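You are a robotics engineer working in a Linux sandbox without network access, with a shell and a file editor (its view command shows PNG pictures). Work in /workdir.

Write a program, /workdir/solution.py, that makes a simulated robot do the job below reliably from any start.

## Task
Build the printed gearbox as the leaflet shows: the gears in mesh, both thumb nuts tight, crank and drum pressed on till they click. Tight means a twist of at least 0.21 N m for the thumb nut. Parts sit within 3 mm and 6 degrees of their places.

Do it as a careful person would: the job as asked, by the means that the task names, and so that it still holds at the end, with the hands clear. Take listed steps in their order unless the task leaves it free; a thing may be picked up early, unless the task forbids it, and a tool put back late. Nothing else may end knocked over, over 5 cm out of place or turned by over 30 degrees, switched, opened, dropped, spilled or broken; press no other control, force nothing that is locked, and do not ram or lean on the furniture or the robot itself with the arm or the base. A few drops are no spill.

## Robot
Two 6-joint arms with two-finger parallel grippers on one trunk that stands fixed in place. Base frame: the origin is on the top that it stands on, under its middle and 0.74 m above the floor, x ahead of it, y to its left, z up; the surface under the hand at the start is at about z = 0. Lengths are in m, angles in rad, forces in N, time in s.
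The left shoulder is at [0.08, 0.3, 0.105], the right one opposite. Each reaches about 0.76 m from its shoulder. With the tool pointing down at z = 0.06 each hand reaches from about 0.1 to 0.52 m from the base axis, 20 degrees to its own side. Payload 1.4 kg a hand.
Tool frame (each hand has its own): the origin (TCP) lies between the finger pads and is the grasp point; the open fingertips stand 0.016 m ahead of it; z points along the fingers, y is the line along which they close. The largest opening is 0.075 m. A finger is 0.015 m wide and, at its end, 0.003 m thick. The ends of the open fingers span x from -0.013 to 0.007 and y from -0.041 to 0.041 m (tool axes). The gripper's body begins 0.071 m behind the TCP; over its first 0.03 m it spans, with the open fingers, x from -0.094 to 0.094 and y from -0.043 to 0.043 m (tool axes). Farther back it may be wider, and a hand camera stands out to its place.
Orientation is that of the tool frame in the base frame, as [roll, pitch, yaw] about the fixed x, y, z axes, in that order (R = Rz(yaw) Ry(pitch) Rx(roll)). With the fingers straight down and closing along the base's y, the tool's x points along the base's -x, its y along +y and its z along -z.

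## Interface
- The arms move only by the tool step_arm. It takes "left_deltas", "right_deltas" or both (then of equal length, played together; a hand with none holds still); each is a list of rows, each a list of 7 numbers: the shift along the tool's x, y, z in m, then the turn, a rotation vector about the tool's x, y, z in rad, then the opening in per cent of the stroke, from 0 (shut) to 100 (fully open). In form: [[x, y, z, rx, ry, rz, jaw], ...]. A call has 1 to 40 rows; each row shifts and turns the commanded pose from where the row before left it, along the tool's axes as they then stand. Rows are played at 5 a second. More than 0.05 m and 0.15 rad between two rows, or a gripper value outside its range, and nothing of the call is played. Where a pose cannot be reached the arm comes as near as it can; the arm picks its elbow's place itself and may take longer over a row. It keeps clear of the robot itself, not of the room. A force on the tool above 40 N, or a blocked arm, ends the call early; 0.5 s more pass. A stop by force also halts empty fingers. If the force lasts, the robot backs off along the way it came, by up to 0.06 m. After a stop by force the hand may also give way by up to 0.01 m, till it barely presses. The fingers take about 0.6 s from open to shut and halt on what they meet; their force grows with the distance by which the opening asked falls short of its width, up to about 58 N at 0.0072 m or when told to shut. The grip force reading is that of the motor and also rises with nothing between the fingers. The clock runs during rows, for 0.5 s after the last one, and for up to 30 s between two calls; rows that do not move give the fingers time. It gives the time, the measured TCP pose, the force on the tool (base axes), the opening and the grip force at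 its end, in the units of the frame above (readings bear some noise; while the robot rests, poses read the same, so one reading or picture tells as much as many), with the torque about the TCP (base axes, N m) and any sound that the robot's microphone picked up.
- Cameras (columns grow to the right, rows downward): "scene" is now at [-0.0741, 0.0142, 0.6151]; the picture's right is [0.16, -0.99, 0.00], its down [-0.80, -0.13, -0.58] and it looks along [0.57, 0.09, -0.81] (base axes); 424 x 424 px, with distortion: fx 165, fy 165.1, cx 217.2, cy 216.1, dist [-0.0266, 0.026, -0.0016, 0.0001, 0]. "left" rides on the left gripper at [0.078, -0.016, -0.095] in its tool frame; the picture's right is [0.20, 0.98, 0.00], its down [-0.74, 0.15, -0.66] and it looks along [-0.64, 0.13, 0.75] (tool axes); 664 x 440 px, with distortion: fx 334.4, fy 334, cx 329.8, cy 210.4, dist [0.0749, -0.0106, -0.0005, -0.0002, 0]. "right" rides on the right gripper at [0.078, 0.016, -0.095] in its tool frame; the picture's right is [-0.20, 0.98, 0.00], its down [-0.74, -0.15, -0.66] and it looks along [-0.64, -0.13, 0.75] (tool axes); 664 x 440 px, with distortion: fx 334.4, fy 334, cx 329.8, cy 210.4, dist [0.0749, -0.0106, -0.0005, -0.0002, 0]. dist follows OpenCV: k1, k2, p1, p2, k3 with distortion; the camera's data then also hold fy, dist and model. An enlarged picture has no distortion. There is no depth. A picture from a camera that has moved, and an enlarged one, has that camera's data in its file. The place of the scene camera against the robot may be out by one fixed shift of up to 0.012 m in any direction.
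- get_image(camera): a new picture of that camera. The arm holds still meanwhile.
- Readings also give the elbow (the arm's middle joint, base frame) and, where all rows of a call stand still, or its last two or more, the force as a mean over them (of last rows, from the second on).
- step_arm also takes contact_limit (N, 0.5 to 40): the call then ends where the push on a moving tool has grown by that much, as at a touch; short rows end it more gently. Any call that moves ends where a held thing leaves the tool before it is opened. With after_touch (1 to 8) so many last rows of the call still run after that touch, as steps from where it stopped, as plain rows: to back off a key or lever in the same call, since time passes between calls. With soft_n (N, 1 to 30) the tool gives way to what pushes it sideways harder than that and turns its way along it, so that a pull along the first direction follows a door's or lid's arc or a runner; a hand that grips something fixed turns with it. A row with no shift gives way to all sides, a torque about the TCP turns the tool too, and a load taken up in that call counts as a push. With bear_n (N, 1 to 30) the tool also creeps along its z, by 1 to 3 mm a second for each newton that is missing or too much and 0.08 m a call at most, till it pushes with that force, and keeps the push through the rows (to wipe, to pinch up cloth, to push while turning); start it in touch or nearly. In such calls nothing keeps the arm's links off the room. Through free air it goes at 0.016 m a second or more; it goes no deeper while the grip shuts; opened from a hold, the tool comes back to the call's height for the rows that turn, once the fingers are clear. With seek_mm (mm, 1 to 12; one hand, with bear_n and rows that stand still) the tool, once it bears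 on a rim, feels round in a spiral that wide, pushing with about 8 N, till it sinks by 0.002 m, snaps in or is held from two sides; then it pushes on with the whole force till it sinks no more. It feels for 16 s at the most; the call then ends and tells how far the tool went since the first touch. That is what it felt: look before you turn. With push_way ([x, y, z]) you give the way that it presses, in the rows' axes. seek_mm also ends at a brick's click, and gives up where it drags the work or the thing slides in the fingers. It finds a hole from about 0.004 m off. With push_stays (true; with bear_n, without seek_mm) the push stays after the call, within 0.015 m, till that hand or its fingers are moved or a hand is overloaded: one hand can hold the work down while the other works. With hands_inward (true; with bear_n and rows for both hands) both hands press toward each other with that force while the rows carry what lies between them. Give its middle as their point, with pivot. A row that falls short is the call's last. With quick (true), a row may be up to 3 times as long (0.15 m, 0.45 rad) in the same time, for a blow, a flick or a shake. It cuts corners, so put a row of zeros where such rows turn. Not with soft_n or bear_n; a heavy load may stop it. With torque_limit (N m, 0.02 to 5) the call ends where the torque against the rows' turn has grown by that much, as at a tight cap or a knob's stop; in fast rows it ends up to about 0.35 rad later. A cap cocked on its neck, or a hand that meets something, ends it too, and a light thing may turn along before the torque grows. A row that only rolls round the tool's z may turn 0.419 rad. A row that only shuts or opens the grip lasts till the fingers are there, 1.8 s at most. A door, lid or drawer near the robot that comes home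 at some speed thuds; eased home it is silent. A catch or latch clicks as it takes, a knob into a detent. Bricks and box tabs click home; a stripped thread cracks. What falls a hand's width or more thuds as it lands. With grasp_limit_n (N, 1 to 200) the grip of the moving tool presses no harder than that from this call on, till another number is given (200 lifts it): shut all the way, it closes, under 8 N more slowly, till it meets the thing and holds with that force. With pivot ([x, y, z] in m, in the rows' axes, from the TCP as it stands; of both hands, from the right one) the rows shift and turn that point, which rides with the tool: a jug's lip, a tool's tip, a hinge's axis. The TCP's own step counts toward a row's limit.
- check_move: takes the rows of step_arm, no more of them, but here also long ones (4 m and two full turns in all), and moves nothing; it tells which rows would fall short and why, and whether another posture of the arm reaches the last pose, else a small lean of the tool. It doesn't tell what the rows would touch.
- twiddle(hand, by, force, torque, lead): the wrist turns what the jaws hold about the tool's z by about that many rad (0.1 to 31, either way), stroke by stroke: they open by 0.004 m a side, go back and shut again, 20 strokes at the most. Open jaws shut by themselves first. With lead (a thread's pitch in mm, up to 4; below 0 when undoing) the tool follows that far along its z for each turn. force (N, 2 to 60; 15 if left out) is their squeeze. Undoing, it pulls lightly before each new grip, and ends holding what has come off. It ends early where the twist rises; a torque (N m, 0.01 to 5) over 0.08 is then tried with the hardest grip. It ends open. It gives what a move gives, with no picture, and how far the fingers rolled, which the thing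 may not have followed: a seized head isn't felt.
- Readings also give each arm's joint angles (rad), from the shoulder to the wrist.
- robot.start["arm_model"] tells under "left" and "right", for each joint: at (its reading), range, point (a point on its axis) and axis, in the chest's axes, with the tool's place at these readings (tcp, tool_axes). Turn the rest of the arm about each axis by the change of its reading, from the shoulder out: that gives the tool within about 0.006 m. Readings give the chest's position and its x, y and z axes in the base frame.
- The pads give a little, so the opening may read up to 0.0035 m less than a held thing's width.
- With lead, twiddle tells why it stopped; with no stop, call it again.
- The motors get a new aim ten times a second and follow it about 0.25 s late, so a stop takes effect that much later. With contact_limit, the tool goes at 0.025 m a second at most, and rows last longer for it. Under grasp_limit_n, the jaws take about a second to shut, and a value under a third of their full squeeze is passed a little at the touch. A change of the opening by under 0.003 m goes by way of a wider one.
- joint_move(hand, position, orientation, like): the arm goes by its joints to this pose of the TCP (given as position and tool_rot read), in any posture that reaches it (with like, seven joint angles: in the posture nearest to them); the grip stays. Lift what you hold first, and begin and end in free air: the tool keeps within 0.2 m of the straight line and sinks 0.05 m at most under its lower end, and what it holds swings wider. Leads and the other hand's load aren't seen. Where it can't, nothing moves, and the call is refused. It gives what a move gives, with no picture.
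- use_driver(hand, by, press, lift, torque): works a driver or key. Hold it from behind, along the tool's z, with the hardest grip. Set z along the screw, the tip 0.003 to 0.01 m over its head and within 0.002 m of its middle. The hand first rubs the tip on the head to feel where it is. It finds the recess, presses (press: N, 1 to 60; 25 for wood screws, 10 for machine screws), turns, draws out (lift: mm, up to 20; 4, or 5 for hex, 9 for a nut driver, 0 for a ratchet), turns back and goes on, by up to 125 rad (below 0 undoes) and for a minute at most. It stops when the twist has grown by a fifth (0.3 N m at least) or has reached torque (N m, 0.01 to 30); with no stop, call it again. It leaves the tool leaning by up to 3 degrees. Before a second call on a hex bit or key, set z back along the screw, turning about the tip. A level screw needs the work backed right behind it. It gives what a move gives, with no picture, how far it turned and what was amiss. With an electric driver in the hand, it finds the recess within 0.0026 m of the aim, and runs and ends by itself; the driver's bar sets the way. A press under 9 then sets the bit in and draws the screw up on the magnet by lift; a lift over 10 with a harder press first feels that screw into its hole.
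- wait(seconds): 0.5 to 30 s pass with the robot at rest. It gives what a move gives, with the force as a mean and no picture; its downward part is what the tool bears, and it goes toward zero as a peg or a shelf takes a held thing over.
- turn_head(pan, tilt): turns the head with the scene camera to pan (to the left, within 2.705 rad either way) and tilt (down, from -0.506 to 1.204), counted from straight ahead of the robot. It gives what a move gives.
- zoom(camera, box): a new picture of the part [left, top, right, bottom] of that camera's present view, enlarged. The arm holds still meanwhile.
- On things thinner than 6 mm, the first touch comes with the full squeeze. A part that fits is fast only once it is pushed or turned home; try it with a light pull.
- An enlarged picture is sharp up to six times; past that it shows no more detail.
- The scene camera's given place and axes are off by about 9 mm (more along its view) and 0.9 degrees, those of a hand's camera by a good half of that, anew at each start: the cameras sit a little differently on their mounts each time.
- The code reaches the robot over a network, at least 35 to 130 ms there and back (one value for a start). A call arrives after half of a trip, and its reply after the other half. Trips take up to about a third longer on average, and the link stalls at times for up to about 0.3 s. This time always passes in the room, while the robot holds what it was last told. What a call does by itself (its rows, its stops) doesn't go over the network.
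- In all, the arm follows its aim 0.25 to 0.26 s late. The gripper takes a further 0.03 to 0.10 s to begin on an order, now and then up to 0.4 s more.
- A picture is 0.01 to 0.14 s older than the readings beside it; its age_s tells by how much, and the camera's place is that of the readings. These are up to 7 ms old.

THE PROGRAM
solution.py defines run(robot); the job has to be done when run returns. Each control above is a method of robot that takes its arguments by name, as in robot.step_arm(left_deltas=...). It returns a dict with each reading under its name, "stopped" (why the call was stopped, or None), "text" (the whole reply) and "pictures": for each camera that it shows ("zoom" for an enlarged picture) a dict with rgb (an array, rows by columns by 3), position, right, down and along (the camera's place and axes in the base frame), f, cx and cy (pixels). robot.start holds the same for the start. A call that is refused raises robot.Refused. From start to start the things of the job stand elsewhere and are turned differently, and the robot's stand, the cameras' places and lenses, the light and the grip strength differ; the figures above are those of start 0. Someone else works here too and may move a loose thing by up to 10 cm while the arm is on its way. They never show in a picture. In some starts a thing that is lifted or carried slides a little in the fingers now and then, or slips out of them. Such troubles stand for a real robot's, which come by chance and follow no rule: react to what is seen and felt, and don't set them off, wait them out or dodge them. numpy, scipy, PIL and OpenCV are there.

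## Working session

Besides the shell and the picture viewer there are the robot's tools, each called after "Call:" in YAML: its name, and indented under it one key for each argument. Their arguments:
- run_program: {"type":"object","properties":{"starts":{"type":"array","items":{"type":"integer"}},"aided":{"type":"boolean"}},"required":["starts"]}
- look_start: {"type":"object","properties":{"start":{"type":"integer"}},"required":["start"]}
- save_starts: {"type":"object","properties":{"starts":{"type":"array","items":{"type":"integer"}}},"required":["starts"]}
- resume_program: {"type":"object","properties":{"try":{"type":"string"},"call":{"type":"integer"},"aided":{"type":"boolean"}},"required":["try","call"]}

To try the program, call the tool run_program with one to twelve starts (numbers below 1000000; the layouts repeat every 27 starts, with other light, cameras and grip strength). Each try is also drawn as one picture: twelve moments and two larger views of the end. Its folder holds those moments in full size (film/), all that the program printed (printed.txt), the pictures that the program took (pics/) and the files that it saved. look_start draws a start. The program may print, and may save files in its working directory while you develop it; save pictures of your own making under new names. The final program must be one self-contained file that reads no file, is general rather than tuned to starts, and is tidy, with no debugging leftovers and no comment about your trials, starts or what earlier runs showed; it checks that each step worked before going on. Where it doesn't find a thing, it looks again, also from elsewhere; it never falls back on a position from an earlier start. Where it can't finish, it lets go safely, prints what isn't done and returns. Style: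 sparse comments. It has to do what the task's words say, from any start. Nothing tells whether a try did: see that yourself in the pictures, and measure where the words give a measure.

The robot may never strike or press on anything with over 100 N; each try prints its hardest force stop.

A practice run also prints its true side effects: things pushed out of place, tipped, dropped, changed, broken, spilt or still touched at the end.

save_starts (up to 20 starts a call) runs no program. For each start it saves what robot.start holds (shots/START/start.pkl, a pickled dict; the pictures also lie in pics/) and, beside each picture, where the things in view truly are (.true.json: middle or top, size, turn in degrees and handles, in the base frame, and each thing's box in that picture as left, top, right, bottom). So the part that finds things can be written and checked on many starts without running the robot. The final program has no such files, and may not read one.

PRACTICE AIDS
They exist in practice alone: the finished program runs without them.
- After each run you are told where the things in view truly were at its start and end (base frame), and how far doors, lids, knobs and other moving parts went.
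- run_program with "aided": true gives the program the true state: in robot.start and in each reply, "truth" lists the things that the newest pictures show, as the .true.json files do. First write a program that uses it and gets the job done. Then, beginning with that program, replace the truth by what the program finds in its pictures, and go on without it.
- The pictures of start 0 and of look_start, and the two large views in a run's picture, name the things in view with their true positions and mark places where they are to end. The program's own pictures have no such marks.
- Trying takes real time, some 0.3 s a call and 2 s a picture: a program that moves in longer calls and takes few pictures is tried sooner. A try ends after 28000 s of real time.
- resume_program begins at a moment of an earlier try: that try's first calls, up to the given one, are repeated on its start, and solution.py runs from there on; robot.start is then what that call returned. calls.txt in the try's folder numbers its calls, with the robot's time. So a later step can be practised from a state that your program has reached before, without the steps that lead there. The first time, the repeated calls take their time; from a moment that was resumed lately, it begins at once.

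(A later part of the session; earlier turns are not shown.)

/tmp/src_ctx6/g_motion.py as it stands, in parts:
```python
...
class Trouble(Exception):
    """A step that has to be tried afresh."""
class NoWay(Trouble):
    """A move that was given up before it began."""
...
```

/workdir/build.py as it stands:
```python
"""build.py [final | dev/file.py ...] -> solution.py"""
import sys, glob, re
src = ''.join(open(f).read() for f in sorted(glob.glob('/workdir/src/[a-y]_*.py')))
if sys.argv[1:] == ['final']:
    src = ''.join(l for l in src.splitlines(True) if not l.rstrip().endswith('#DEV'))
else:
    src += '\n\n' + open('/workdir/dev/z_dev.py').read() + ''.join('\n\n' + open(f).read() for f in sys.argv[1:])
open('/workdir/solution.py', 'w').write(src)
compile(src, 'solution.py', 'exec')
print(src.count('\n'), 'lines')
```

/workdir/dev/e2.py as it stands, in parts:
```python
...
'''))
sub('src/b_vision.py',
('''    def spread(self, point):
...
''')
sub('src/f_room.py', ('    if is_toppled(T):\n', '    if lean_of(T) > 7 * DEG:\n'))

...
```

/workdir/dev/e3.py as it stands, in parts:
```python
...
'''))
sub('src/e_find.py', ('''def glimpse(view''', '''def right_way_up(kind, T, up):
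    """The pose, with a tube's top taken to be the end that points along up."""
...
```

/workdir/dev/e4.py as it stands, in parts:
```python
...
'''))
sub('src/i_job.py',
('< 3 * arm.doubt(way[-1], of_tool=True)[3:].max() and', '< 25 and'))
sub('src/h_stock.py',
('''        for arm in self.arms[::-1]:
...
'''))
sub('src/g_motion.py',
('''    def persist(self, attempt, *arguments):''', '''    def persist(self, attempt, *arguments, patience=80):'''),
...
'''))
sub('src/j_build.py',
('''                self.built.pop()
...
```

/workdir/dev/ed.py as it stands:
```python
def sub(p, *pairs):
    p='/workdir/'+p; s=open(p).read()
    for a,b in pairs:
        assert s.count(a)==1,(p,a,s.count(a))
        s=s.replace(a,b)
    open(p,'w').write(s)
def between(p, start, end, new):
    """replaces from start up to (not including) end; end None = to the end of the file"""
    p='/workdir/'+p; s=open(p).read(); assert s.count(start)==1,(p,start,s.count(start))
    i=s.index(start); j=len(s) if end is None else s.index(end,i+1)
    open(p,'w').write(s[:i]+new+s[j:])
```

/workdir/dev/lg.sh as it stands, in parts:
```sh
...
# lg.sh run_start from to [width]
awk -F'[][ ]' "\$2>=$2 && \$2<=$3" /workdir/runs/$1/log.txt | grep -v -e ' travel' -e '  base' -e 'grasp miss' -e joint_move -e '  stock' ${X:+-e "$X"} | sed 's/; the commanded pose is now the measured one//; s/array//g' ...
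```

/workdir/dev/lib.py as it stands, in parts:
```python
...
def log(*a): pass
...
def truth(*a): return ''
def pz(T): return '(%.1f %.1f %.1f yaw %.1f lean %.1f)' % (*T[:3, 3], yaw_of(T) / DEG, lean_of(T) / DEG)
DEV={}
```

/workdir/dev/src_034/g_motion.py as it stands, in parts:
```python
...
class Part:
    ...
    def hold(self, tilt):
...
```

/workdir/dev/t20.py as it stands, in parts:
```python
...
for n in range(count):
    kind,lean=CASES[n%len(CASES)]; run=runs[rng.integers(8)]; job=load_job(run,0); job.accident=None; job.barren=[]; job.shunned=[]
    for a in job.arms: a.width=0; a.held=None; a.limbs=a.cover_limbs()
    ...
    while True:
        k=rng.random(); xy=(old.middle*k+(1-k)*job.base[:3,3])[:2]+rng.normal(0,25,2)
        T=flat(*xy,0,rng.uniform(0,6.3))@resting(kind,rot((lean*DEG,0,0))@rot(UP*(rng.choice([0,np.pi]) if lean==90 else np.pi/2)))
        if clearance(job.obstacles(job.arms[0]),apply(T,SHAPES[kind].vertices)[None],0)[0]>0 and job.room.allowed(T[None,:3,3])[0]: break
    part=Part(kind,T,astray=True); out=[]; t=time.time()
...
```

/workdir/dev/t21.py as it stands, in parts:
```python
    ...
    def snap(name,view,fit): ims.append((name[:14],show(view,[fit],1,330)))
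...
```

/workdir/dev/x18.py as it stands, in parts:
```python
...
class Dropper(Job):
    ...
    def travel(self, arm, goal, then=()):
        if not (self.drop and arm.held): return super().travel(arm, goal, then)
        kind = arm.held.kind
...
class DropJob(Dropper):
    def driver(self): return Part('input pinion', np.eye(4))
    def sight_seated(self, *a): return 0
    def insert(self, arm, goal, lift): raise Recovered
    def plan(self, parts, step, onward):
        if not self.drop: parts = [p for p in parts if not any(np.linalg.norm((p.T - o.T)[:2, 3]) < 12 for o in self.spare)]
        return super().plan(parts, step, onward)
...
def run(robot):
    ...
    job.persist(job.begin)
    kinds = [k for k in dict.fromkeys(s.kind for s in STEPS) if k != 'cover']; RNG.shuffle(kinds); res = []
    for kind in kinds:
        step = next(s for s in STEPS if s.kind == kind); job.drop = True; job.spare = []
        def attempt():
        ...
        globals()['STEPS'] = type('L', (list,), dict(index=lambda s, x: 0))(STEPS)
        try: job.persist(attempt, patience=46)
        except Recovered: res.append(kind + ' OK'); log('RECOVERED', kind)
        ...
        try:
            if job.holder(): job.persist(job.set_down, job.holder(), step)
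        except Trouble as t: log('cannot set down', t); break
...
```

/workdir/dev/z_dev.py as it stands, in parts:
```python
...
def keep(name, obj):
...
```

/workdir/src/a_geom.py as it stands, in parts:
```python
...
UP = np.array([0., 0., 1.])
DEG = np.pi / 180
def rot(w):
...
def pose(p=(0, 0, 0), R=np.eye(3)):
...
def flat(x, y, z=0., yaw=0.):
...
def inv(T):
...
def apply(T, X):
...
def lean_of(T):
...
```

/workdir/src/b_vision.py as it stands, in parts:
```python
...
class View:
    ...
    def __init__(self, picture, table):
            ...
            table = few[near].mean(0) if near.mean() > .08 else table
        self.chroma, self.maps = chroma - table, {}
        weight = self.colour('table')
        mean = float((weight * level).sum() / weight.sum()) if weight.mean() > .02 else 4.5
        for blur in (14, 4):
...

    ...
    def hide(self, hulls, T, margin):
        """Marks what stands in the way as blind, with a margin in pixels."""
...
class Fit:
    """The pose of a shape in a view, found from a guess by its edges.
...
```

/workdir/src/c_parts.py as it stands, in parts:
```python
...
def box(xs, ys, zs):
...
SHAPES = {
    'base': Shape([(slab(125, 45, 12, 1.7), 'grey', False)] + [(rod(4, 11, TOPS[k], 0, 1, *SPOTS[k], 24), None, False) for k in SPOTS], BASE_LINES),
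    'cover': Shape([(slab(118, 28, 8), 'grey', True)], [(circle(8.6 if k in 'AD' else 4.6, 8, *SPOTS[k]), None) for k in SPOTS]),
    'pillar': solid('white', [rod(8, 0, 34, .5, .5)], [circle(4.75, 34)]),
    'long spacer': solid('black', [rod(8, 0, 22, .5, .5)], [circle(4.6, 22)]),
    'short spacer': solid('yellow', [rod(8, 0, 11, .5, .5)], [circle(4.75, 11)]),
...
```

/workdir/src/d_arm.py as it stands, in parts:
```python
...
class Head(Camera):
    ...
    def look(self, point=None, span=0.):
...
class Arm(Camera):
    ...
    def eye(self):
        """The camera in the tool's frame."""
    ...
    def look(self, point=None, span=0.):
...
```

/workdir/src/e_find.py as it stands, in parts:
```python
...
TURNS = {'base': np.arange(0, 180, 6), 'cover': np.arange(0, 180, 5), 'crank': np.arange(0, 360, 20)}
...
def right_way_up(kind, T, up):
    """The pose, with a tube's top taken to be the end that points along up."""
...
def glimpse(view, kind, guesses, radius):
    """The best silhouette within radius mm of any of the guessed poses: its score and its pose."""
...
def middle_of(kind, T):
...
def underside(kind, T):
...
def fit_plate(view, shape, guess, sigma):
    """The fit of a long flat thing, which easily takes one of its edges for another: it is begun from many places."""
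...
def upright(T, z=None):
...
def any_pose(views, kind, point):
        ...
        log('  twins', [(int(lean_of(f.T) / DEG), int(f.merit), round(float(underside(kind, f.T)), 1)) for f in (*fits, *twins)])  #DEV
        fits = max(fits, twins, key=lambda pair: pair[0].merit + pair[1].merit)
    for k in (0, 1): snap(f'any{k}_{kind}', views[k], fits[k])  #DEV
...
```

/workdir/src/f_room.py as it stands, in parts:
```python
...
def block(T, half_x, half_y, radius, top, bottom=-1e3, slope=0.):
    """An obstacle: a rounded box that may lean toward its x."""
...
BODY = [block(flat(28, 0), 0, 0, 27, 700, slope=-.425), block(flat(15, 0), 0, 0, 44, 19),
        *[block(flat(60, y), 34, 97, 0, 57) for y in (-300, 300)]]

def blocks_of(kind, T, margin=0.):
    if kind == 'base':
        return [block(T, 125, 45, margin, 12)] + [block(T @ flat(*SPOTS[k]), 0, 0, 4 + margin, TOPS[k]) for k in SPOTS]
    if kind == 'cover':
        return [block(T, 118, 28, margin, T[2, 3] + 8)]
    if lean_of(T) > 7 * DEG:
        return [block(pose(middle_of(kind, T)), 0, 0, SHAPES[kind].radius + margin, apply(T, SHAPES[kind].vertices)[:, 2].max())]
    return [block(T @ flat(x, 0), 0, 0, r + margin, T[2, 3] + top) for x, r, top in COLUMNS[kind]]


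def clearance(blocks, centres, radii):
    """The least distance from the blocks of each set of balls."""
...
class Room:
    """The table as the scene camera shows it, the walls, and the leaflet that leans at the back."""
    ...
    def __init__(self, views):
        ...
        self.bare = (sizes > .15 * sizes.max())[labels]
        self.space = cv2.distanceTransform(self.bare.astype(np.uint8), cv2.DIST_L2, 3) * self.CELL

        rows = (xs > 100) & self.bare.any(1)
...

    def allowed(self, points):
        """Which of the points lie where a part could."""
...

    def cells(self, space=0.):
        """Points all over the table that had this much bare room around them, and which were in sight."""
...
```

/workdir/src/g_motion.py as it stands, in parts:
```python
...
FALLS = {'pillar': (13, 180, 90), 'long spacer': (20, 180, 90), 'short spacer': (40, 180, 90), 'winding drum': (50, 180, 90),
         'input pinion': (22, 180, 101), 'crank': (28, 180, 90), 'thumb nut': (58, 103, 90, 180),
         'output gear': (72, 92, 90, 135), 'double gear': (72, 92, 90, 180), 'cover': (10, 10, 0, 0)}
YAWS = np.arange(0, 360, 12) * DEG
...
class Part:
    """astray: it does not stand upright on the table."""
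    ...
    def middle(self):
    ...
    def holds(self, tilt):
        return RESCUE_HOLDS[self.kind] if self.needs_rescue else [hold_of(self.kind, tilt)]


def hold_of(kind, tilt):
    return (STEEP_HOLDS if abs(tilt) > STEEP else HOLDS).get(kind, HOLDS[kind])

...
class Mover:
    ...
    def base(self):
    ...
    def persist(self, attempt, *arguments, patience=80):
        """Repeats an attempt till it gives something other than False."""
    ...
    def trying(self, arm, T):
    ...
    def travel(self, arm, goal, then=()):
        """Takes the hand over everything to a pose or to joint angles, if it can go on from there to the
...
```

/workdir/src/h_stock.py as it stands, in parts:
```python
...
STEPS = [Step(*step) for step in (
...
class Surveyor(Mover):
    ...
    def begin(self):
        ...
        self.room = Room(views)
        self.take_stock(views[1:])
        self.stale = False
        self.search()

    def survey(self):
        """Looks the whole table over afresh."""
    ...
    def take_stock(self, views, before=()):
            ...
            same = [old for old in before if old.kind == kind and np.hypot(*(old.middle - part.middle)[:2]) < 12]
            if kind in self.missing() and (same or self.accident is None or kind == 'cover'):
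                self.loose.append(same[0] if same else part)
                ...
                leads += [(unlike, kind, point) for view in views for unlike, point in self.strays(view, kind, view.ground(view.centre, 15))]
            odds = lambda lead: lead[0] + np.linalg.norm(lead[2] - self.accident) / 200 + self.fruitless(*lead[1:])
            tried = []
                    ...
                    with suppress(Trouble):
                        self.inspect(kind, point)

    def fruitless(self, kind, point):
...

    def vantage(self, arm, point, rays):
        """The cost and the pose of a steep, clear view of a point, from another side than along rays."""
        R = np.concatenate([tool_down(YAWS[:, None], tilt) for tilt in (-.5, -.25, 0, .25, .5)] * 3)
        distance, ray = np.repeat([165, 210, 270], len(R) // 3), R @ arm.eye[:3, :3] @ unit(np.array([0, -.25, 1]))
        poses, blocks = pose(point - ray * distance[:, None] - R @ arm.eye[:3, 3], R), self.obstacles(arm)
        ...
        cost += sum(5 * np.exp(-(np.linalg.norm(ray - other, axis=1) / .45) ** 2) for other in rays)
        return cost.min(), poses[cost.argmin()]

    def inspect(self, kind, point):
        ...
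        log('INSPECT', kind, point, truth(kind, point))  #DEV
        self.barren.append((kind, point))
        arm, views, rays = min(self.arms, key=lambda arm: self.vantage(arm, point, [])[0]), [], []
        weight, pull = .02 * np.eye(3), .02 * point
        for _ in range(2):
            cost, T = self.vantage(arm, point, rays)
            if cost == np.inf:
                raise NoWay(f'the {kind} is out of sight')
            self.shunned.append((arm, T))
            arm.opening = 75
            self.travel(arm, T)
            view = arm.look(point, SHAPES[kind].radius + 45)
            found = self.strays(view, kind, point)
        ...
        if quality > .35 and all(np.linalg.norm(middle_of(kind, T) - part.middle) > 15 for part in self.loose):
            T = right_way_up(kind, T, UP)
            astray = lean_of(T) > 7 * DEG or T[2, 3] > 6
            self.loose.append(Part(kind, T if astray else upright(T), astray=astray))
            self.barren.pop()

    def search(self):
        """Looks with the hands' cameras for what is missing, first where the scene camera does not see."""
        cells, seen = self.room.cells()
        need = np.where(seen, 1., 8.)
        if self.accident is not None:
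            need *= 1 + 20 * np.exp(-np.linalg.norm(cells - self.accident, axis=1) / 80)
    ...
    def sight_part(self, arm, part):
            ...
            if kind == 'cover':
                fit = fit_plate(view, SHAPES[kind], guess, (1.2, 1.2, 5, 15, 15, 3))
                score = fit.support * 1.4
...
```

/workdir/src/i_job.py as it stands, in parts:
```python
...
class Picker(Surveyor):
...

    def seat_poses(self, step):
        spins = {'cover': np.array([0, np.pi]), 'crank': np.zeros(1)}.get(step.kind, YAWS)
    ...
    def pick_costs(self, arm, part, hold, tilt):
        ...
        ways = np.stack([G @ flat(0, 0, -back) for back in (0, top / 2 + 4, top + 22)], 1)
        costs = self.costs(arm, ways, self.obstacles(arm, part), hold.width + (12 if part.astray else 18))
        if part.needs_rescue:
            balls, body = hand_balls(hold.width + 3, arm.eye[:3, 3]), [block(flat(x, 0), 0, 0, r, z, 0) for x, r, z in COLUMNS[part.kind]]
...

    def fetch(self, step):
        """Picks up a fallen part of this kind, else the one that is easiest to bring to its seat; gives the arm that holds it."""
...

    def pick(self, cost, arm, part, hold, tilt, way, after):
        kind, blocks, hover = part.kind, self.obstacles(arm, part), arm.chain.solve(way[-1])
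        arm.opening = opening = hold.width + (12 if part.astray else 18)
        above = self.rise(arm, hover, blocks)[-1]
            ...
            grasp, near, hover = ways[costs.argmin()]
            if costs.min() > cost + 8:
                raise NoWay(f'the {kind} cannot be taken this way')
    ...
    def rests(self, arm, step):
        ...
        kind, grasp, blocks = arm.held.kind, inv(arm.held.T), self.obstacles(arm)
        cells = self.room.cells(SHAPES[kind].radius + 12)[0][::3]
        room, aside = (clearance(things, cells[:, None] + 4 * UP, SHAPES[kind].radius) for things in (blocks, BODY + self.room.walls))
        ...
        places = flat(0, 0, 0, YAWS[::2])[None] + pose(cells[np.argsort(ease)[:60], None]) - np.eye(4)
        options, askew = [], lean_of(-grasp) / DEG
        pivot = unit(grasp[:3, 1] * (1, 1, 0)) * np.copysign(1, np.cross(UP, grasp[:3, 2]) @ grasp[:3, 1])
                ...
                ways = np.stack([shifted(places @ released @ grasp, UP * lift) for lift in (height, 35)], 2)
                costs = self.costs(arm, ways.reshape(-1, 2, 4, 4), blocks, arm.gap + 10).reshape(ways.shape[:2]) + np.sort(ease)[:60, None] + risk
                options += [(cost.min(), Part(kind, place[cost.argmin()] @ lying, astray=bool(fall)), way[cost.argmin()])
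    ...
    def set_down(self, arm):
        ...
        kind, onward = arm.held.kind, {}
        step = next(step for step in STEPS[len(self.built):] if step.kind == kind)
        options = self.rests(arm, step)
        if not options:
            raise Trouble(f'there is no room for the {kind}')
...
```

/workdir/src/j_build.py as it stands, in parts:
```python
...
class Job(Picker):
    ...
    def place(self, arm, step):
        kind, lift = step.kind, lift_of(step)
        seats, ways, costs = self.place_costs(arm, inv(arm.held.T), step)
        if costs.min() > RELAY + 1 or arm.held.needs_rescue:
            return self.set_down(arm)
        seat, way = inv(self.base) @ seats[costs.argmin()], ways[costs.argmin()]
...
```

```bash
cd /workdir/dev && cat > e5.py <<'EOF'
from ed import *
sub('src/e_find.py', ("key=lambda pair: pair[0].merit + pair[1].merit)", "key=lambda pair: sum(fit.merit + 8 * min(underside(kind, fit.T) + 3, 0) for fit in pair))"))
open('/workdir/src/e_find.py','a').write('''

def find_cover(view, beside, point, base):
    """The fit of the cover, however it has fallen near a point; beside is the view without the base."""
    guesses = [flat(*point[:2], z, yaw) @ pose(R=rot((0, pitch * DEG, 0)))
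               for yaw in TURNS['cover'] * DEG for z, pitch in ((3, 0), (32, 15), (32, -15), (62, 0))]
    starts = [T for _, T in sorted((glimpse(beside, 'cover', [T], 110) for T in guesses), key=lambda sight: -sight[0])[:14]]
    starts += [base @ flat(0, v, 60, yaw * DEG) for v in (-16, 0, 16) for yaw in (-10, 0, 10)]
    rough = sorted((Fit(view, SHAPES['cover'], T, (15, 8, 6, 15, 10, 15), 26) for T in starts), key=lambda fit: -fit.merit)
    return max((fit_plate(view, SHAPES['cover'], fit.T, (8, 5, 4, 12, 8, 10)) for fit in rough[:4]), key=lambda fit: fit.merit)
''')
sub('src/f_room.py', ("""        return [block(T, 118, 28, margin, T[2, 3] + 8)]
    if lean_of(T) > 7 * DEG:
        return [block(pose(middle_of(kind, T)), 0, 0, SHAPES[kind].radius + margin, apply(T, SHAPES[kind].vertices)[:, 2].max())]
""", """        return [block(T, 118, 28, margin, highest)]
    if lean_of(T) > 7 * DEG:
        return [block(pose(middle_of(kind, T)), 0, 0, SHAPES[kind].radius + margin, highest)]
"""), ("""def blocks_of(kind, T, margin=0.):
""", """def blocks_of(kind, T, margin=0.):
    highest = apply(T, SHAPES[kind].vertices)[:, 2].max()
"""),
("""        self.space = cv2.distanceTransform(self.bare.astype(np.uint8), cv2.DIST_L2, 3) * self.CELL
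""", ""))
between('src/f_room.py', "    def cells(self, space=0.):", None, '''    def cell(self, points):
        return tuple(np.moveaxis(np.clip(np.round((points[..., :2] - self.CORNER) / self.CELL), 0, np.array(self.bare.shape) - 1).astype(int), -1, 0))

    def cells(self, step):
        """Points all over the table."""
        points = box(*[self.CORNER[k] + np.arange(0, self.bare.shape[k] * self.CELL, step) for k in (0, 1)], [0])
        return points[self.allowed(points)]

    def discount(self, points):
        """Counts the small spots at these points as bare table."""
        _, labels, stats, _ = cv2.connectedComponentsWithStats(1 - self.bare.astype(np.uint8))
        spots = labels[self.cell(points)]
        self.bare |= np.isin(labels, spots[stats[spots, 4] * self.CELL ** 2 < 3e4])

    def space(self, points):
        """How much bare table there is around each point."""
        return cv2.distanceTransform(self.bare.astype(np.uint8), cv2.DIST_L2, 3)[self.cell(points)] * self.CELL
''')
sub('src/h_stock.py', ("""        cells, seen = self.room.cells()
        need = np.where(seen, 1., 8.)
""", """        cells = self.room.cells(20)
        need = np.where(self.room.seen[self.room.cell(cells)], 1., 8.)
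"""), ("""        self.take_stock(views[1:])
        self.stale = False
        self.search()
""", """        self.take_stock(views[1:])
        self.search()
        self.room.discount(np.array([part.middle for part in self.loose]).reshape(-1, 3))
        self.stale = False
"""),
("(same or self.accident is None or kind == 'cover'):", "(same or self.accident is None):"),
("""            odds = lambda lead""", """            leads.append((0, 'cover', self.accident))
            odds = lambda lead"""),
("                        self.inspect(kind, point)\n", "                        self.barren.append((kind, point))\n                        self.inspect_cover(point) if kind == 'cover' else self.inspect(kind, point)\n"),
("""        self.barren.append((kind, point))
        arm, views, rays = min(self.arms, key=lambda arm: self.vantage(arm, point, [])[0]), [], []
""", """        views, rays, arms = [], [], self.arms
"""),
("""            cost, T = self.vantage(arm, point, rays)
            if cost == np.inf:
                raise NoWay(f'the {kind} is out of sight')
            self.shunned.append((arm, T))
            arm.opening = 75
            self.travel(arm, T)
""", """            arms = [arm := self.go_and_see(arms, point, (165, 210, 270), rays)]
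"""),
("""    def vantage(self, arm, point, rays):""", """    def vantage(self, arm, point, distances, rays):"""),
("for tilt in (-.5, -.25, 0, .25, .5)] * 3)", "for tilt in (-.5, -.25, 0, .25, .5)] * len(distances))"),
("np.repeat([165, 210, 270], len(R) // 3)", "np.repeat(distances, len(R) // len(distances))"),
("""        return cost.min(), poses[cost.argmin()]
""", '''        return cost.min(), arm, poses[cost.argmin()]

    def go_and_see(self, arms, *sight):
        """Takes one of the arms to a vantage where it has not been yet; gives that arm."""
        cost, arm, T = min((self.vantage(arm, *sight) for arm in arms), key=lambda choice: choice[0])
        if cost == np.inf:
            raise NoWay('the place is out of sight')
        self.shunned.append((arm, T))
        arm.opening = 75
        self.travel(arm, T)
        return arm
'''),
("""            T = right_way_up(kind, T, UP)
            astray = lean_of(T) > 7 * DEG or T[2, 3] > 6
            self.loose.append(Part(kind, T if astray else upright(T), astray=astray))
            self.barren.pop()
""", """            self.recover(kind, right_way_up(kind, T, UP))

    def inspect_cover(self, point):
        view = self.go_and_see(self.arms, point, (290, 330), []).look()
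        beside = copy(view)
        beside.blind = view.blind.copy()
        beside.hide(SHAPES['base'].hulls, self.base, 6)
        if DEV.get('collect'): keep('cover', ('cover', point, [(v.rgb, v.f, v.centre, v.camera, v.blind, self.arms[0].table * 0 + v.table, None) for v in (view, beside)], self.base))  #DEV
        fit = find_cover(view, beside, point, self.base)
        snap('cover', view, fit); log('  COVER', fit.share, fit.support, fit.merit, pz(fit.T), truth('cover', middle_of('cover', fit.T)))  #DEV
        if fit.share > .5 and fit.support > .2:
            self.recover('cover', fit.T)

    def recover(self, kind, T):
        astray = lean_of(T) > (2 if kind == 'cover' else 7) * DEG or T[2, 3] > 6
        self.loose.append(Part(kind, T if astray else upright(T), astray=astray))
        self.barren.pop()
"""),
("guess, (1.2, 1.2, 5, 15, 15, 3))", "guess, (4, 4, 5, 15, 15, 6) if part.astray else (1.2, 1.2, 5, 15, 15, 3))"))
sub('src/b_vision.py', ("        self.chroma, self.maps = chroma - table, {}\n", "        self.chroma, self.maps = chroma - table, {}\n        self.table = table  #DEV\n"))
between('src/i_job.py', "        cells = self.room.cells(SHAPES[kind].radius + 12)", "        options, askew", '''        cells, width = self.room.cells(35), min(SHAPES[kind].radius, 42)
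        places = flat(0, 0, 0, YAWS[::2]) + pose(cells[:, None]) - np.eye(4)
        spine = apply(places, box(np.linspace(-1, 1, 5) * (SHAPES[kind].radius - width), [0], [4]))
        room, aside = (clearance(things, spine, width) for things in (blocks, BODY + self.room.walls))
        ease = np.min([((np.linalg.norm(cells[:, :2] - other.chain.foot, axis=1) - 290) / 90) ** 2 + self.onward(other, step, 0).min() for other in self.arms], 0)
        free = (room > 10) & (self.room.space(spine).min(-1) > width + 10)
        ease = np.where(free, ease[:, None] + 4 * np.exp(-np.abs(room) / 20) + 20 * np.exp(-np.abs(aside) / 25), np.inf)
        best = np.argsort(ease.min(1))[:60]
        places, ease = places[best], ease[best]
''')
sub('src/i_job.py', ("+ np.sort(ease)[:60, None] + risk", "+ ease + risk"),
("""        step = next(step for step in STEPS[len(self.built):] if step.kind == kind)
        options = self.rests(arm, step)
""", """        step = self.step_of(kind)
        options = self.rests(arm, step)
"""),
("""    def seat_poses(self, step):""", """    def step_of(self, kind):
        return next(step for step in STEPS[len(self.built):] if step.kind == kind)

    def seat_poses(self, step):"""))
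between('src/i_job.py', "    def fetch(self, step):", "    def pick(self, cost", '''    def clearing(self, parts, step, cost):
        """The pick of another loose part, if taking it away makes one of these much easier to get."""
        apart = lambda other: min(clearance(blocks_of(other.kind, other.T), part.middle[None] * (1, 1, 0), 0) for part in parts)
        loose, near = self.loose, sorted((other for other in self.loose if other not in parts and apart(other) < 70), key=apart)
        self.loose = [other for other in loose if other not in near]
        gain = cost - self.plan(parts, step, {}).cost if near else 0
        self.loose = loose
        plans = (self.plan([other], self.step_of(other.kind), {}) for other in near if gain > 10)
        return next((plan for plan in plans if plan.cost < 16), None)

    def fetch(self, step):
        """Picks up a fallen part of this kind, else the one that is easiest to bring to its seat, or first what
        lies in its way. Gives the arm that holds it."""
        for astray in (True, False):
            parts = [part for part in self.loose if part.kind == step.kind and part.astray == astray]
            plan = self.plan(parts, step, {})
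            if parts and plan.cost > 20:
                plan = self.clearing(parts, step, min(plan.cost, 99)) or plan
            if plan.arm:
                log('STEP', *step[:2], plan.arm.name, 'cost', float(plan.cost), 'tilt', plan.tilt / DEG, plan.hold[:3], pz(plan.part.T), 'ASTRAY' * bool(astray), ('CLEARING ' + plan.part.kind) * (plan.part not in parts))  #DEV
                with self.trying(plan.arm, plan.way[0]):
                    self.pick(*plan)
                return plan.arm
        self.stale = True
        raise Trouble(f'no {step.kind} is in reach')

''')
sub('src/i_job.py', ("hold.width + (12 if part.astray else 18))\n        if part.needs", "part.opening(hold))\n        if part.needs"),
 ("opening = hold.width + (12 if part.astray else 18)", "opening = part.opening(hold)"),
 ("if costs.min() > cost + 8:", "if costs.min() > 1.4 * cost + 8:"))
sub('src/g_motion.py', ("""[hold_of(self.kind, tilt)]
""", """[hold_of(self.kind, tilt)]

    def opening(self, hold):
        return hold.width + (10 if self.astray else 18)
"""))
sub('src/j_build.py', ("""        kind, lift = step.kind, lift_of(step)
        seats, ways, costs = self.place_costs(arm, inv(arm.held.T), step)
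        if costs.min() > RELAY + 1 or arm.held.needs_rescue:
""", """        kind, lift = step.kind, lift_of(step)
        seats, ways, costs = self.place_costs(arm, inv(arm.held.T), step)
        if costs.min() > RELAY + 1 or arm.held.needs_rescue or arm.held.kind != kind:
"""))
EOF
python3 e5.py; sed -i "s/job.accident=None; job.barren=\[\]/job.room.discount(np.array([p.middle for p in job.loose])); job.accident=None; job.barren=[]/; s/^CASES=\[/CASES=[('cover',0),/" t20.py; python3 t20.py 3 7 0 0 1 3 9
```

```text
start41 cover 0 [355. -10.] NO PICK 1s
start29 cover 0 [336.  43.] NO PICK 1sTraceback (most recent call last):
  File "/workdir/dev/t20.py", line 26, in <module>
    o=job.rests(arm,step); ow={}
  File "/workdir/src/i_job.py", line 158, in rests
    free = (room > 10) & (self.room.space(spine).min(-1) > width + 10)
                          ~~~~~~~~~~~~~~~^^^^^^^
TypeError: 'numpy.ndarray' object is not callable
```

```bash
cd /workdir/dev && sed -i "s/job.room.discount(/job.room.__dict__.pop('space',0); job.room.discount(/; s/apply(T,SHAPES\[kind\].vertices)\[None\]/apply(T,SHAPES[kind].vertices if kind!='cover' else box(np.arange(-118,119,10),(-28,0,28),[4]))[None]/; s/rng.normal(0,25,2)/rng.normal(0,45,2)/" t20.py; python3 t20.py 3 8 0 0 1 3 9
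```

```text
start41 cover 0 [444.  44.] pick l c1 t8 | down c4 h0 lean 0 t7 (330,250) | pick l c1 t8 1s
start29 cover 0 [437. -19.] pick l c2 t0 | down c4 h0 lean 0 t0 (155,5) | pick l c1 t0 2s
start30 crank 90 [367. 115.] pick l c29 t8 | down c24 h0 lean 48 t33 (155,40) | pick r c9 t37 | down c7 h0 lean 13 t40 (155,-30) | pick l c2 t0 18s
start32 pillar 90 [ 376. -135.] pick l c9 t42 | down c6 h0 lean 13 t35 (330,355) | pick l c1 t8 5s
start42 input pinion 101 [179. 162.] pick r c21 t24 | down c24 h0 lean 38 t39 (295,-205) | pick l c10 t42 | down c8 h0 lean 20 t39 (295,180) | pick l c1 t0 16s
start42 cover 0 [382.  39.] pick l c1 t0 | down c5 h0 lean 0 t0 (365,355) | pick l c1 t0 2s
start42 cover 0 [425.  66.] pick l c1 t0 | down c6 h0 lean 0 t0 (365,320) | pick l c1 t0 2s
start34 crank 90 [423. 156.] pick l c20 t0 | down c23 h0 lean 48 t42 (155,5) | pick r c9 t37 | down c7 h0 lean 13 t40 (225,40) | pick l c1 t0 18s
```

```bash
cd /workdir && python3 - <<'EOF'
import sys; sys.path.insert(0,'dev')
from ed import *
sub('dev/x18.py', ("    def driver(self): return Part('input pinion', np.eye(4))\n", ""),
 ("RNG.shuffle(kinds); res = []", "RNG.shuffle(kinds); res = []; kinds = kinds[:2] + ['cover'] + kinds[2:5]"),
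 ("job.persist(job.set_down, job.holder(), step)", "job.persist(job.set_down, job.holder())"),
 ("if not self.drop: parts = [p", "if not self.drop and step.kind == self.kind: parts = [p"),
 ("job.drop = True; job.spare = []", "job.drop = True; job.spare = []; job.kind = kind"),
 ("if not (self.drop and arm.held): return", "if not (self.drop and arm.held and arm.held.kind == self.kind): return"),
 ("patience=46", "patience=64"))
EOF
python3 build.py dev/x18.py
```

```text
2212 lines
```

Call:
run_program:
  starts: [0,1,2,3,6,7,9,10]
  aided: true

```text
start 0: the program ran to its end; ended at 972 s after 520 calls; force stops 0; side effects: none; picture: runs/036_start0/film.png
truly, at the start (base frame, m): gearbox base middle [0.308, 0.067, 0.033], turned -85.0 degrees; pillar middle [0.174, -0.022, 0.017], turned 95.0 degrees; pillar middle [0.492, -0.255, 0.017], turned 125.0 degrees; pillar middle [0.276, -0.111, 0.017], turned -2.0 degrees; pillar middle [0.343, -0.207, 0.017], turned 146.0 degrees; short spacer middle [0.208, -0.254, 0.006], turned 43.0 degrees; long spacer middle [0.387, -0.148, 0.011], turned 50.0 degrees; double gear middle [0.205, 0.237, 0.011], turned -8.0 degrees; double gear middle [0.098, 0.067, 0.011], turned 64.0 degrees; output gear middle [0.227, 0.329, 0.017], turned -158.0 degrees; gearbox cover middle [0.43, 0.08, 0.004], turned 81.0 degrees; thumb nut middle [0.568, -0.228, 0.007], turned 61.0 degrees; thumb nut middle [0.523, -0.107, 0.007], turned -130.0 degrees; crank middle [0.281, 0.263, 0.015], turned 4.0 degrees; winding drum middle [0.414, 0.249, 0.009], turned 68.0 degrees; burnt hot end middle [0.435, -0.365, 0.007], turned -90.0 degrees
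truly, at the end (base frame, m): gearbox base middle [0.308, 0.067, 0.033], turned -85.0 degrees; pillar middle [0.156, 0.008, 0.017], turned 170.0 degrees; pillar middle [0.492, -0.255, 0.017], turned 125.0 degrees; pillar middle [0.276, -0.111, 0.017], turned -2.0 degrees; pillar middle [0.343, -0.207, 0.017], turned 146.0 degrees; short spacer middle [0.208, -0.254, 0.006], turned 43.0 degrees; long spacer middle [0.364, -0.312, 0.011], turned -74.0 degrees; double gear middle [0.166, 0.227, 0.011], turned -31.0 degrees; double gear middle [0.098, 0.067, 0.011], turned 64.0 degrees; input pinion middle [0.148, 0.334, 0.028], turned 12.0 degrees; output gear middle [0.365, 0.318, 0.017], turned 159.0 degrees; gearbox cover middle [0.154, -0.135, 0.004], turned -25.0 degrees; thumb nut middle [0.224, 0.006, 0.007], turned 157.0 degrees; thumb nut middle [0.523, -0.107, 0.007], turned -130.0 degrees; crank middle [0.191, 0.079, 0.015], turned -95.0 degrees; winding drum middle [0.414, 0.249, 0.009], turned 68.0 degrees
['output gear OK', 'crank OK', 'cover OK', 'thumb nut OK', 'pillar OK', 'long spacer OK']

start 1: the program ran to its end; ended at 2182 s after 1232 calls; force stops 0; side effects: none; picture: runs/036_start1/film.png
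truly, at the start (base frame, m): gearbox base middle [0.332, 0.017, 0.033], turned -90.0 degrees; pillar middle [0.616, -0.148, 0.017], turned -19.0 degrees; pillar middle [0.242, -0.146, 0.017], turned -123.0 degrees; pillar middle [0.218, 0.081, 0.017], turned -164.0 degrees; pillar middle [0.415, -0.246, 0.017], turned -179.0 degrees; short spacer middle [0.197, 0.02, 0.006], turned -163.0 degrees; short spacer middle [0.199, -0.052, 0.006], turned -26.0 degrees; long spacer middle [0.257, -0.203, 0.011], turned 49.0 degrees; double gear middle [0.32, 0.286, 0.011], turned 116.0 degrees; double gear middle [0.444, 0.29, 0.011], turned -171.0 degrees; input pinion middle [0.338, 0.36, 0.028], turned 152.0 degrees; output gear middle [0.183, 0.315, 0.017], turned 73.0 degrees; gearbox cover middle [0.422, 0.062, 0.004], turned -90.0 degrees; thumb nut middle [0.535, -0.141, 0.007], turned -10.0 degrees; thumb nut middle [0.089, -0.14, 0.007], turned 108.0 degrees; crank middle [0.288, 0.205, 0.015], turned 140.0 degrees
truly, at the end (base frame, m): 
['long spacer OK', 'output gear OK', 'cover OK', 'crank OK', 'pillar OK', 'thumb nut OK']

start 2: the program ran to its end; ended at 1262 s after 672 calls; force stops 0; side effects: none; picture: runs/036_start2/film.png
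truly, at the start (base frame, m): gearbox base middle [0.333, 0.077, 0.033], turned -84.0 degrees; pillar middle [0.275, -0.078, 0.017], turned -20.0 degrees; pillar middle [0.399, -0.097, 0.017], turned -90.0 degrees; pillar middle [0.397, -0.182, 0.017], turned 123.0 degrees; pillar middle [0.467, -0.264, 0.017], turned -180.0 degrees; short spacer middle [0.202, -0.248, 0.006], turned 162.0 degrees; short spacer middle [0.079, -0.067, 0.006], turned -113.0 degrees; long spacer middle [0.34, -0.253, 0.011], turned -157.0 degrees; double gear middle [0.225, 0.373, 0.011], turned -79.0 degrees; double gear middle [0.443, 0.387, 0.011], turned 58.0 degrees; input pinion middle [0.492, 0.199, 0.028], turned -80.0 degrees; output gear middle [0.194, 0.102, 0.017], turned 0.0 degrees; gearbox cover middle [0.469, 0.0, 0.004], turned -87.0 degrees; thumb nut middle [0.237, -0.159, 0.007], turned 132.0 degrees; thumb nut middle [0.328, -0.151, 0.007], turned -124.0 degrees; crank middle [0.384, 0.257, 0.015], turned 121.0 degrees
truly, at the end (base frame, m): 
['winding drum OK', 'input pinion OK', 'cover OK', 'long spacer OK', 'thumb nut OK', 'pillar OK']

start 3: the program ran to its end; ended at 912 s after 506 calls; force stops 0; side effects: none; picture: runs/036_start3/film.png
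truly, at the start (base frame, m): gearbox base middle [0.308, 0.159, 0.033], turned -98.0 degrees; pillar middle [0.32, -0.175, 0.017], turned -85.0 degrees; pillar middle [0.149, 0.27, 0.017], turned 113.0 degrees; pillar middle [0.244, -0.015, 0.017], turned 67.0 degrees; pillar middle [0.504, 0.141, 0.017], turned -30.0 degrees; short spacer middle [0.517, -0.156, 0.006], turned 152.0 degrees; long spacer middle [0.497, 0.219, 0.011], turned -109.0 degrees; double gear middle [0.244, 0.359, 0.011], turned 67.0 degrees; input pinion middle [0.319, 0.376, 0.028], turned 147.0 degrees; output gear middle [0.396, 0.449, 0.017], turned -91.0 degrees; gearbox cover middle [0.43, 0.135, 0.004], turned -90.0 degrees; thumb nut middle [0.289, -0.019, 0.007], turned 41.0 degrees; thumb nut middle [0.184, 0.051, 0.007], turned 39.0 degrees; crank middle [0.495, 0.307, 0.015], turned 109.0 degrees; winding drum middle [0.433, 0.375, 0.009], turned 92.0 degrees; burnt hot end middle [0.435, -0.265, 0.007], turned -90.0 degrees
truly, at the end (base frame, m): 
['pillar OK', 'winding drum OK', 'cover OK', 'input pinion OK', 'output gear OK', 'thumb nut OK']

start 6: the program ran to its end; ended at 984 s after 511 calls; force stops 0; side effects: none; picture: runs/036_start6/film.png
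truly, at the start (base frame, m): gearbox base middle [0.399, 0.055, 0.033], turned 44.0 degrees; pillar middle [0.553, -0.111, 0.017], turned 116.0 degrees; pillar middle [0.22, -0.177, 0.017], turned -157.0 degrees; pillar middle [0.303, -0.273, 0.017], turned 115.0 degrees; pillar middle [0.487, -0.149, 0.017], turned 120.0 degrees; short spacer middle [0.434, -0.144, 0.006], turned -159.0 degrees; long spacer middle [0.164, -0.188, 0.011], turned 0.0 degrees; double gear middle [0.456, 0.233, 0.011], turned -35.0 degrees; double gear middle [0.226, 0.25, 0.011], turned 110.0 degrees; input pinion middle [0.376, 0.29, 0.028], turned 136.0 degrees; output gear middle [0.253, 0.373, 0.017], turned 123.0 degrees; gearbox cover middle [0.168, 0.05, 0.004], turned 123.0 degrees; thumb nut middle [0.293, -0.21, 0.007], turned -3.0 degrees; thumb nut middle [0.382, -0.179, 0.007], turned -33.0 degrees; crank middle [0.282, -0.131, 0.015], turned 173.0 degrees; winding drum middle [0.423, 0.374, 0.009], turned 161.0 degrees
truly, at the end (base frame, m): gearbox base middle [0.399, 0.055, 0.033], turned 44.0 degrees; pillar middle [0.553, -0.111, 0.017], turned 116.0 degrees; pillar middle [0.22, -0.177, 0.017], turned -157.0 degrees; pillar middle [0.303, -0.273, 0.017], turned 115.0 degrees; pillar middle [0.487, -0.149, 0.017], turned 120.0 degrees; long spacer middle [0.164, -0.188, 0.011], turned 0.0 degrees; double gear middle [0.262, 0.247, 0.011], turned -15.0 degrees; double gear middle [0.265, 0.109, 0.011], turned 93.0 degrees; input pinion middle [0.334, 0.177, 0.028], turned 156.0 degrees; output gear middle [0.436, 0.247, 0.017], turned -129.0 degrees; gearbox cover middle [0.161, 0.04, 0.004], turned 96.0 degrees; thumb nut middle [0.293, -0.21, 0.007],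 turned -3.0 degrees; thumb nut middle [0.365, -0.308, 0.007], turned -58.0 degrees; crank middle [0.282, -0.131, 0.015], turned 173.0 degrees; winding drum middle [0.368, 0.317, 0.009], turned -147.0 degrees; gearbox leaflet middle [0.634, 0.175, 0.133], turned -90.0 degrees
['input pinion OK', 'winding drum OK', 'cover OK', 'thumb nut OK', 'double gear OK', 'output gear OK']

start 7: the program ran to its end; ended at 1824 s after 1006 calls; force stops 2, the hardest at 111 N; side effects: none; picture: runs/036_start7/film.png
truly, at the start (base frame, m): gearbox base middle [0.334, 0.058, 0.033], turned -88.0 degrees; pillar middle [0.164, -0.028, 0.017], turned 106.0 degrees; pillar middle [0.191, -0.132, 0.017], turned 108.0 degrees; pillar middle [0.387, -0.307, 0.017], turned -79.0 degrees; pillar middle [0.422, -0.288, 0.017], turned 174.0 degrees; short spacer middle [0.446, -0.241, 0.006], turned 68.0 degrees; short spacer middle [0.505, -0.15, 0.006], turned -2.0 degrees; long spacer middle [0.443, -0.104, 0.011], turned -162.0 degrees; double gear middle [0.215, 0.123, 0.011], turned -81.0 degrees; double gear middle [0.281, 0.256, 0.011], turned 166.0 degrees; input pinion middle [0.201, 0.048, 0.028], turned 120.0 degrees; output gear middle [0.427, 0.251, 0.017], turned -172.0 degrees; gearbox cover middle [0.456, 0.061, 0.004], turned -94.0 degrees; thumb nut middle [0.234, -0.161, 0.007], turned 0.0 degrees; thumb nut middle [0.376, -0.135, 0.007], turned -57.0 degrees; crank middle [0.357, 0.249, 0.015], turned -119.0 degrees
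truly, at the end (base frame, m): 
['thumb nut OK', 'short spacer OK', 'cover OK', 'double gear OK', 'pillar OK', 'long spacer OK']

start 9: the program ran to its end; ended at 3761 s after 1875 calls; force stops 1, the hardest at 120 N; side effects: none; picture: runs/036_start9/film.png
truly, at the start (base frame, m): gearbox base middle [0.289, 0.114, 0.033], turned -97.0 degrees; pillar middle [0.095, 0.075, 0.017], turned -168.0 degrees; pillar middle [0.528, -0.03, 0.017], turned -163.0 degrees; pillar middle [0.243, -0.097, 0.017], turned 173.0 degrees; pillar middle [0.391, 0.209, 0.017], turned -166.0 degrees; short spacer middle [0.076, -0.169, 0.006], turned 42.0 degrees; long spacer middle [0.098, 0.024, 0.011], turned 55.0 degrees; double gear middle [0.158, 0.314, 0.011], turned -28.0 degrees; double gear middle [0.173, 0.175, 0.011], turned 55.0 degrees; input pinion middle [0.153, 0.085, 0.028], turned -49.0 degrees; output gear middle [0.275, 0.402, 0.017], turned 53.0 degrees; gearbox cover middle [0.401, -0.067, 0.004], turned -91.0 degrees; thumb nut middle [0.149, -0.101, 0.007], turned -17.0 degrees; thumb nut middle [0.353, -0.266, 0.007], turned 169.0 degrees; crank middle [0.25, 0.327, 0.015], turned -28.0 degrees; winding drum middle [0.387, 0.341, 0.009], turned 127.0 degrees
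truly, at the end (base frame, m): gearbox base middle [0.289, 0.114, 0.033], turned -97.0 degrees; pillar middle [0.095, 0.075, 0.017], turned -168.0 degrees; pillar middle [0.528, -0.03, 0.017], turned -163.0 degrees; pillar middle [0.309, 0.125, 0.029], turned 170.0 degrees; pillar middle [0.391, 0.209, 0.017], turned -166.0 degrees; short spacer middle [0.076, -0.169, 0.006], turned 42.0 degrees; long spacer middle [0.098, 0.024, 0.011], turned 55.0 degrees; double gear middle [0.157, 0.314, 0.011], turned -28.0 degrees; double gear middle [-0.052, 0.107, 0.011], turned -123.0 degrees; input pinion middle [0.153, 0.085, 0.028], turned -49.0 degrees; output gear middle [0.296, 0.393, 0.017], turned 15.0 degrees; gearbox cover middle [0.4, -0.028, 0.004], turned -84.0 degrees; thumb nut middle [0.149, -0.101, 0.007], turned -17.0 degrees; thumb nut middle [0.353, -0.266, 0.007], turned 169.0 degrees; crank middle [0.368, 0.391, 0.015], turned -167.0 degrees; winding drum middle [0.366, 0.321, 0.009], turned 109.0 degrees
['pillar FAILED no pillar is in reach', 'winding drum OK', 'cover OK', 'output gear OK', 'double gear OK', 'crank OK']

start 10: the program ran to its end; ended at 1049 s after 578 calls; force stops 0; side effects: none; picture: runs/036_start10/film.png
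truly, at the start (base frame, m): gearbox base middle [0.304, 0.027, 0.033], turned -89.0 degrees; pillar middle [0.448, -0.142, 0.017], turned -74.0 degrees; pillar middle [0.215, 0.017, 0.017], turned 71.0 degrees; pillar middle [0.599, -0.155, 0.017], turned -103.0 degrees; pillar middle [0.197, 0.086, 0.017], turned -160.0 degrees; short spacer middle [0.427, -0.186, 0.006], turned 106.0 degrees; long spacer middle [0.165, -0.115, 0.011], turned 108.0 degrees; double gear middle [0.147, -0.029, 0.011], turned 0.0 degrees; double gear middle [0.468, 0.39, 0.011], turned 68.0 degrees; input pinion middle [0.362, 0.368, 0.028], turned 157.0 degrees; output gear middle [0.428, 0.275, 0.017], turned -36.0 degrees; gearbox cover middle [0.472, 0.028, 0.004], turned -87.0 degrees; thumb nut middle [0.182, -0.192, 0.007], turned 77.0 degrees; thumb nut middle [0.397, -0.245, 0.007], turned 72.0 degrees; crank middle [0.155, 0.195, 0.015], turned -174.0 degrees; winding drum middle [0.293, 0.357, 0.009], turned 20.0 degrees
truly, at the end (base frame, m): 
['output gear OK', 'short spacer OK', 'cover OK', 'input pinion OK', 'winding drum OK', 'thumb nut OK']
```

```bash
cd /workdir; grep -n " < step_arm" runs/036_start*/log.txt | grep -v "left the tool" | sed 's/runs.036_//; s/log.txt//; s/; the commanded pose is now the measured one//' | grep -v "None heard\|None *$" | cut -c1-260; for s in 0 1 2 3 6 7 9 10; do echo -n "$s: "; grep "RECOVERED\|LOST" runs/036_start$s/log.txt | awk '{t=$2+0; printf "%s %s %d; ", $4,$5,t-p; p=t}'; echo; done
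```

```text
start1/:631:[978 1746s]    < step_arm {} None left hand out of reach, approached as far as the arm can: row 3 (row 3: the arm would meet the robot's body; short by 0.004 m and 0.0 rad)
start7/:341:[557 1030s]    < step_arm {} stopped in row 13 (left hand): the force on the tool passed its limit at 61 N (the readings are from after the stop) 
start7/:468:[731 1328s]    < step_arm {} stopped in row 16 (left hand): the force on the tool passed its limit at 111 N (the readings are from after the stop) 
start9/:420:[596 1212s]    < step_arm {} stopped in row 21 (right hand): the force on the tool passed its limit at 120 N (the readings are from after the stop) 
start9/:864:[1251 2511s]    < step_arm {} None left hand out of reach, approached as far as the arm can: row 25 (row 25: the arm would meet the other arm; short by 0.005 m and 0.017 rad)
start9/:1149:[1729 3435s]    < step_arm {} None left hand out of reach, approached as far as the arm can: row 38 (row 38: the arm would meet the robot's body; short by 0.014 m and 0.087 rad)
0: output gear 192; crank  191; cover  139; thumb nut 107; pillar  191; long spacer 135; 
1: long spacer 185; output gear 94; cover  226; crank  280; pillar  935; thumb nut 450; 
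2: winding drum 150; input pinion 89; cover  245; long spacer 191; thumb nut 326; pillar  248; 
3: pillar  276; winding drum 118; cover  159; input pinion 132; output gear 96; thumb nut 116; 
6: input pinion 182; winding drum 141; cover  101; thumb nut 100; double gear 161; output gear 281; 
7: thumb nut 159; short spacer 91; cover  278; double gear 114; pillar  1036; long spacer 131; 
9: pillar no 2977; winding drum 143; cover  110; output gear 96; double gear 160; crank  262; 
10: output gear 328; short spacer 97; cover  267; input pinion 101; winding drum 102; thumb nut 138; 
```

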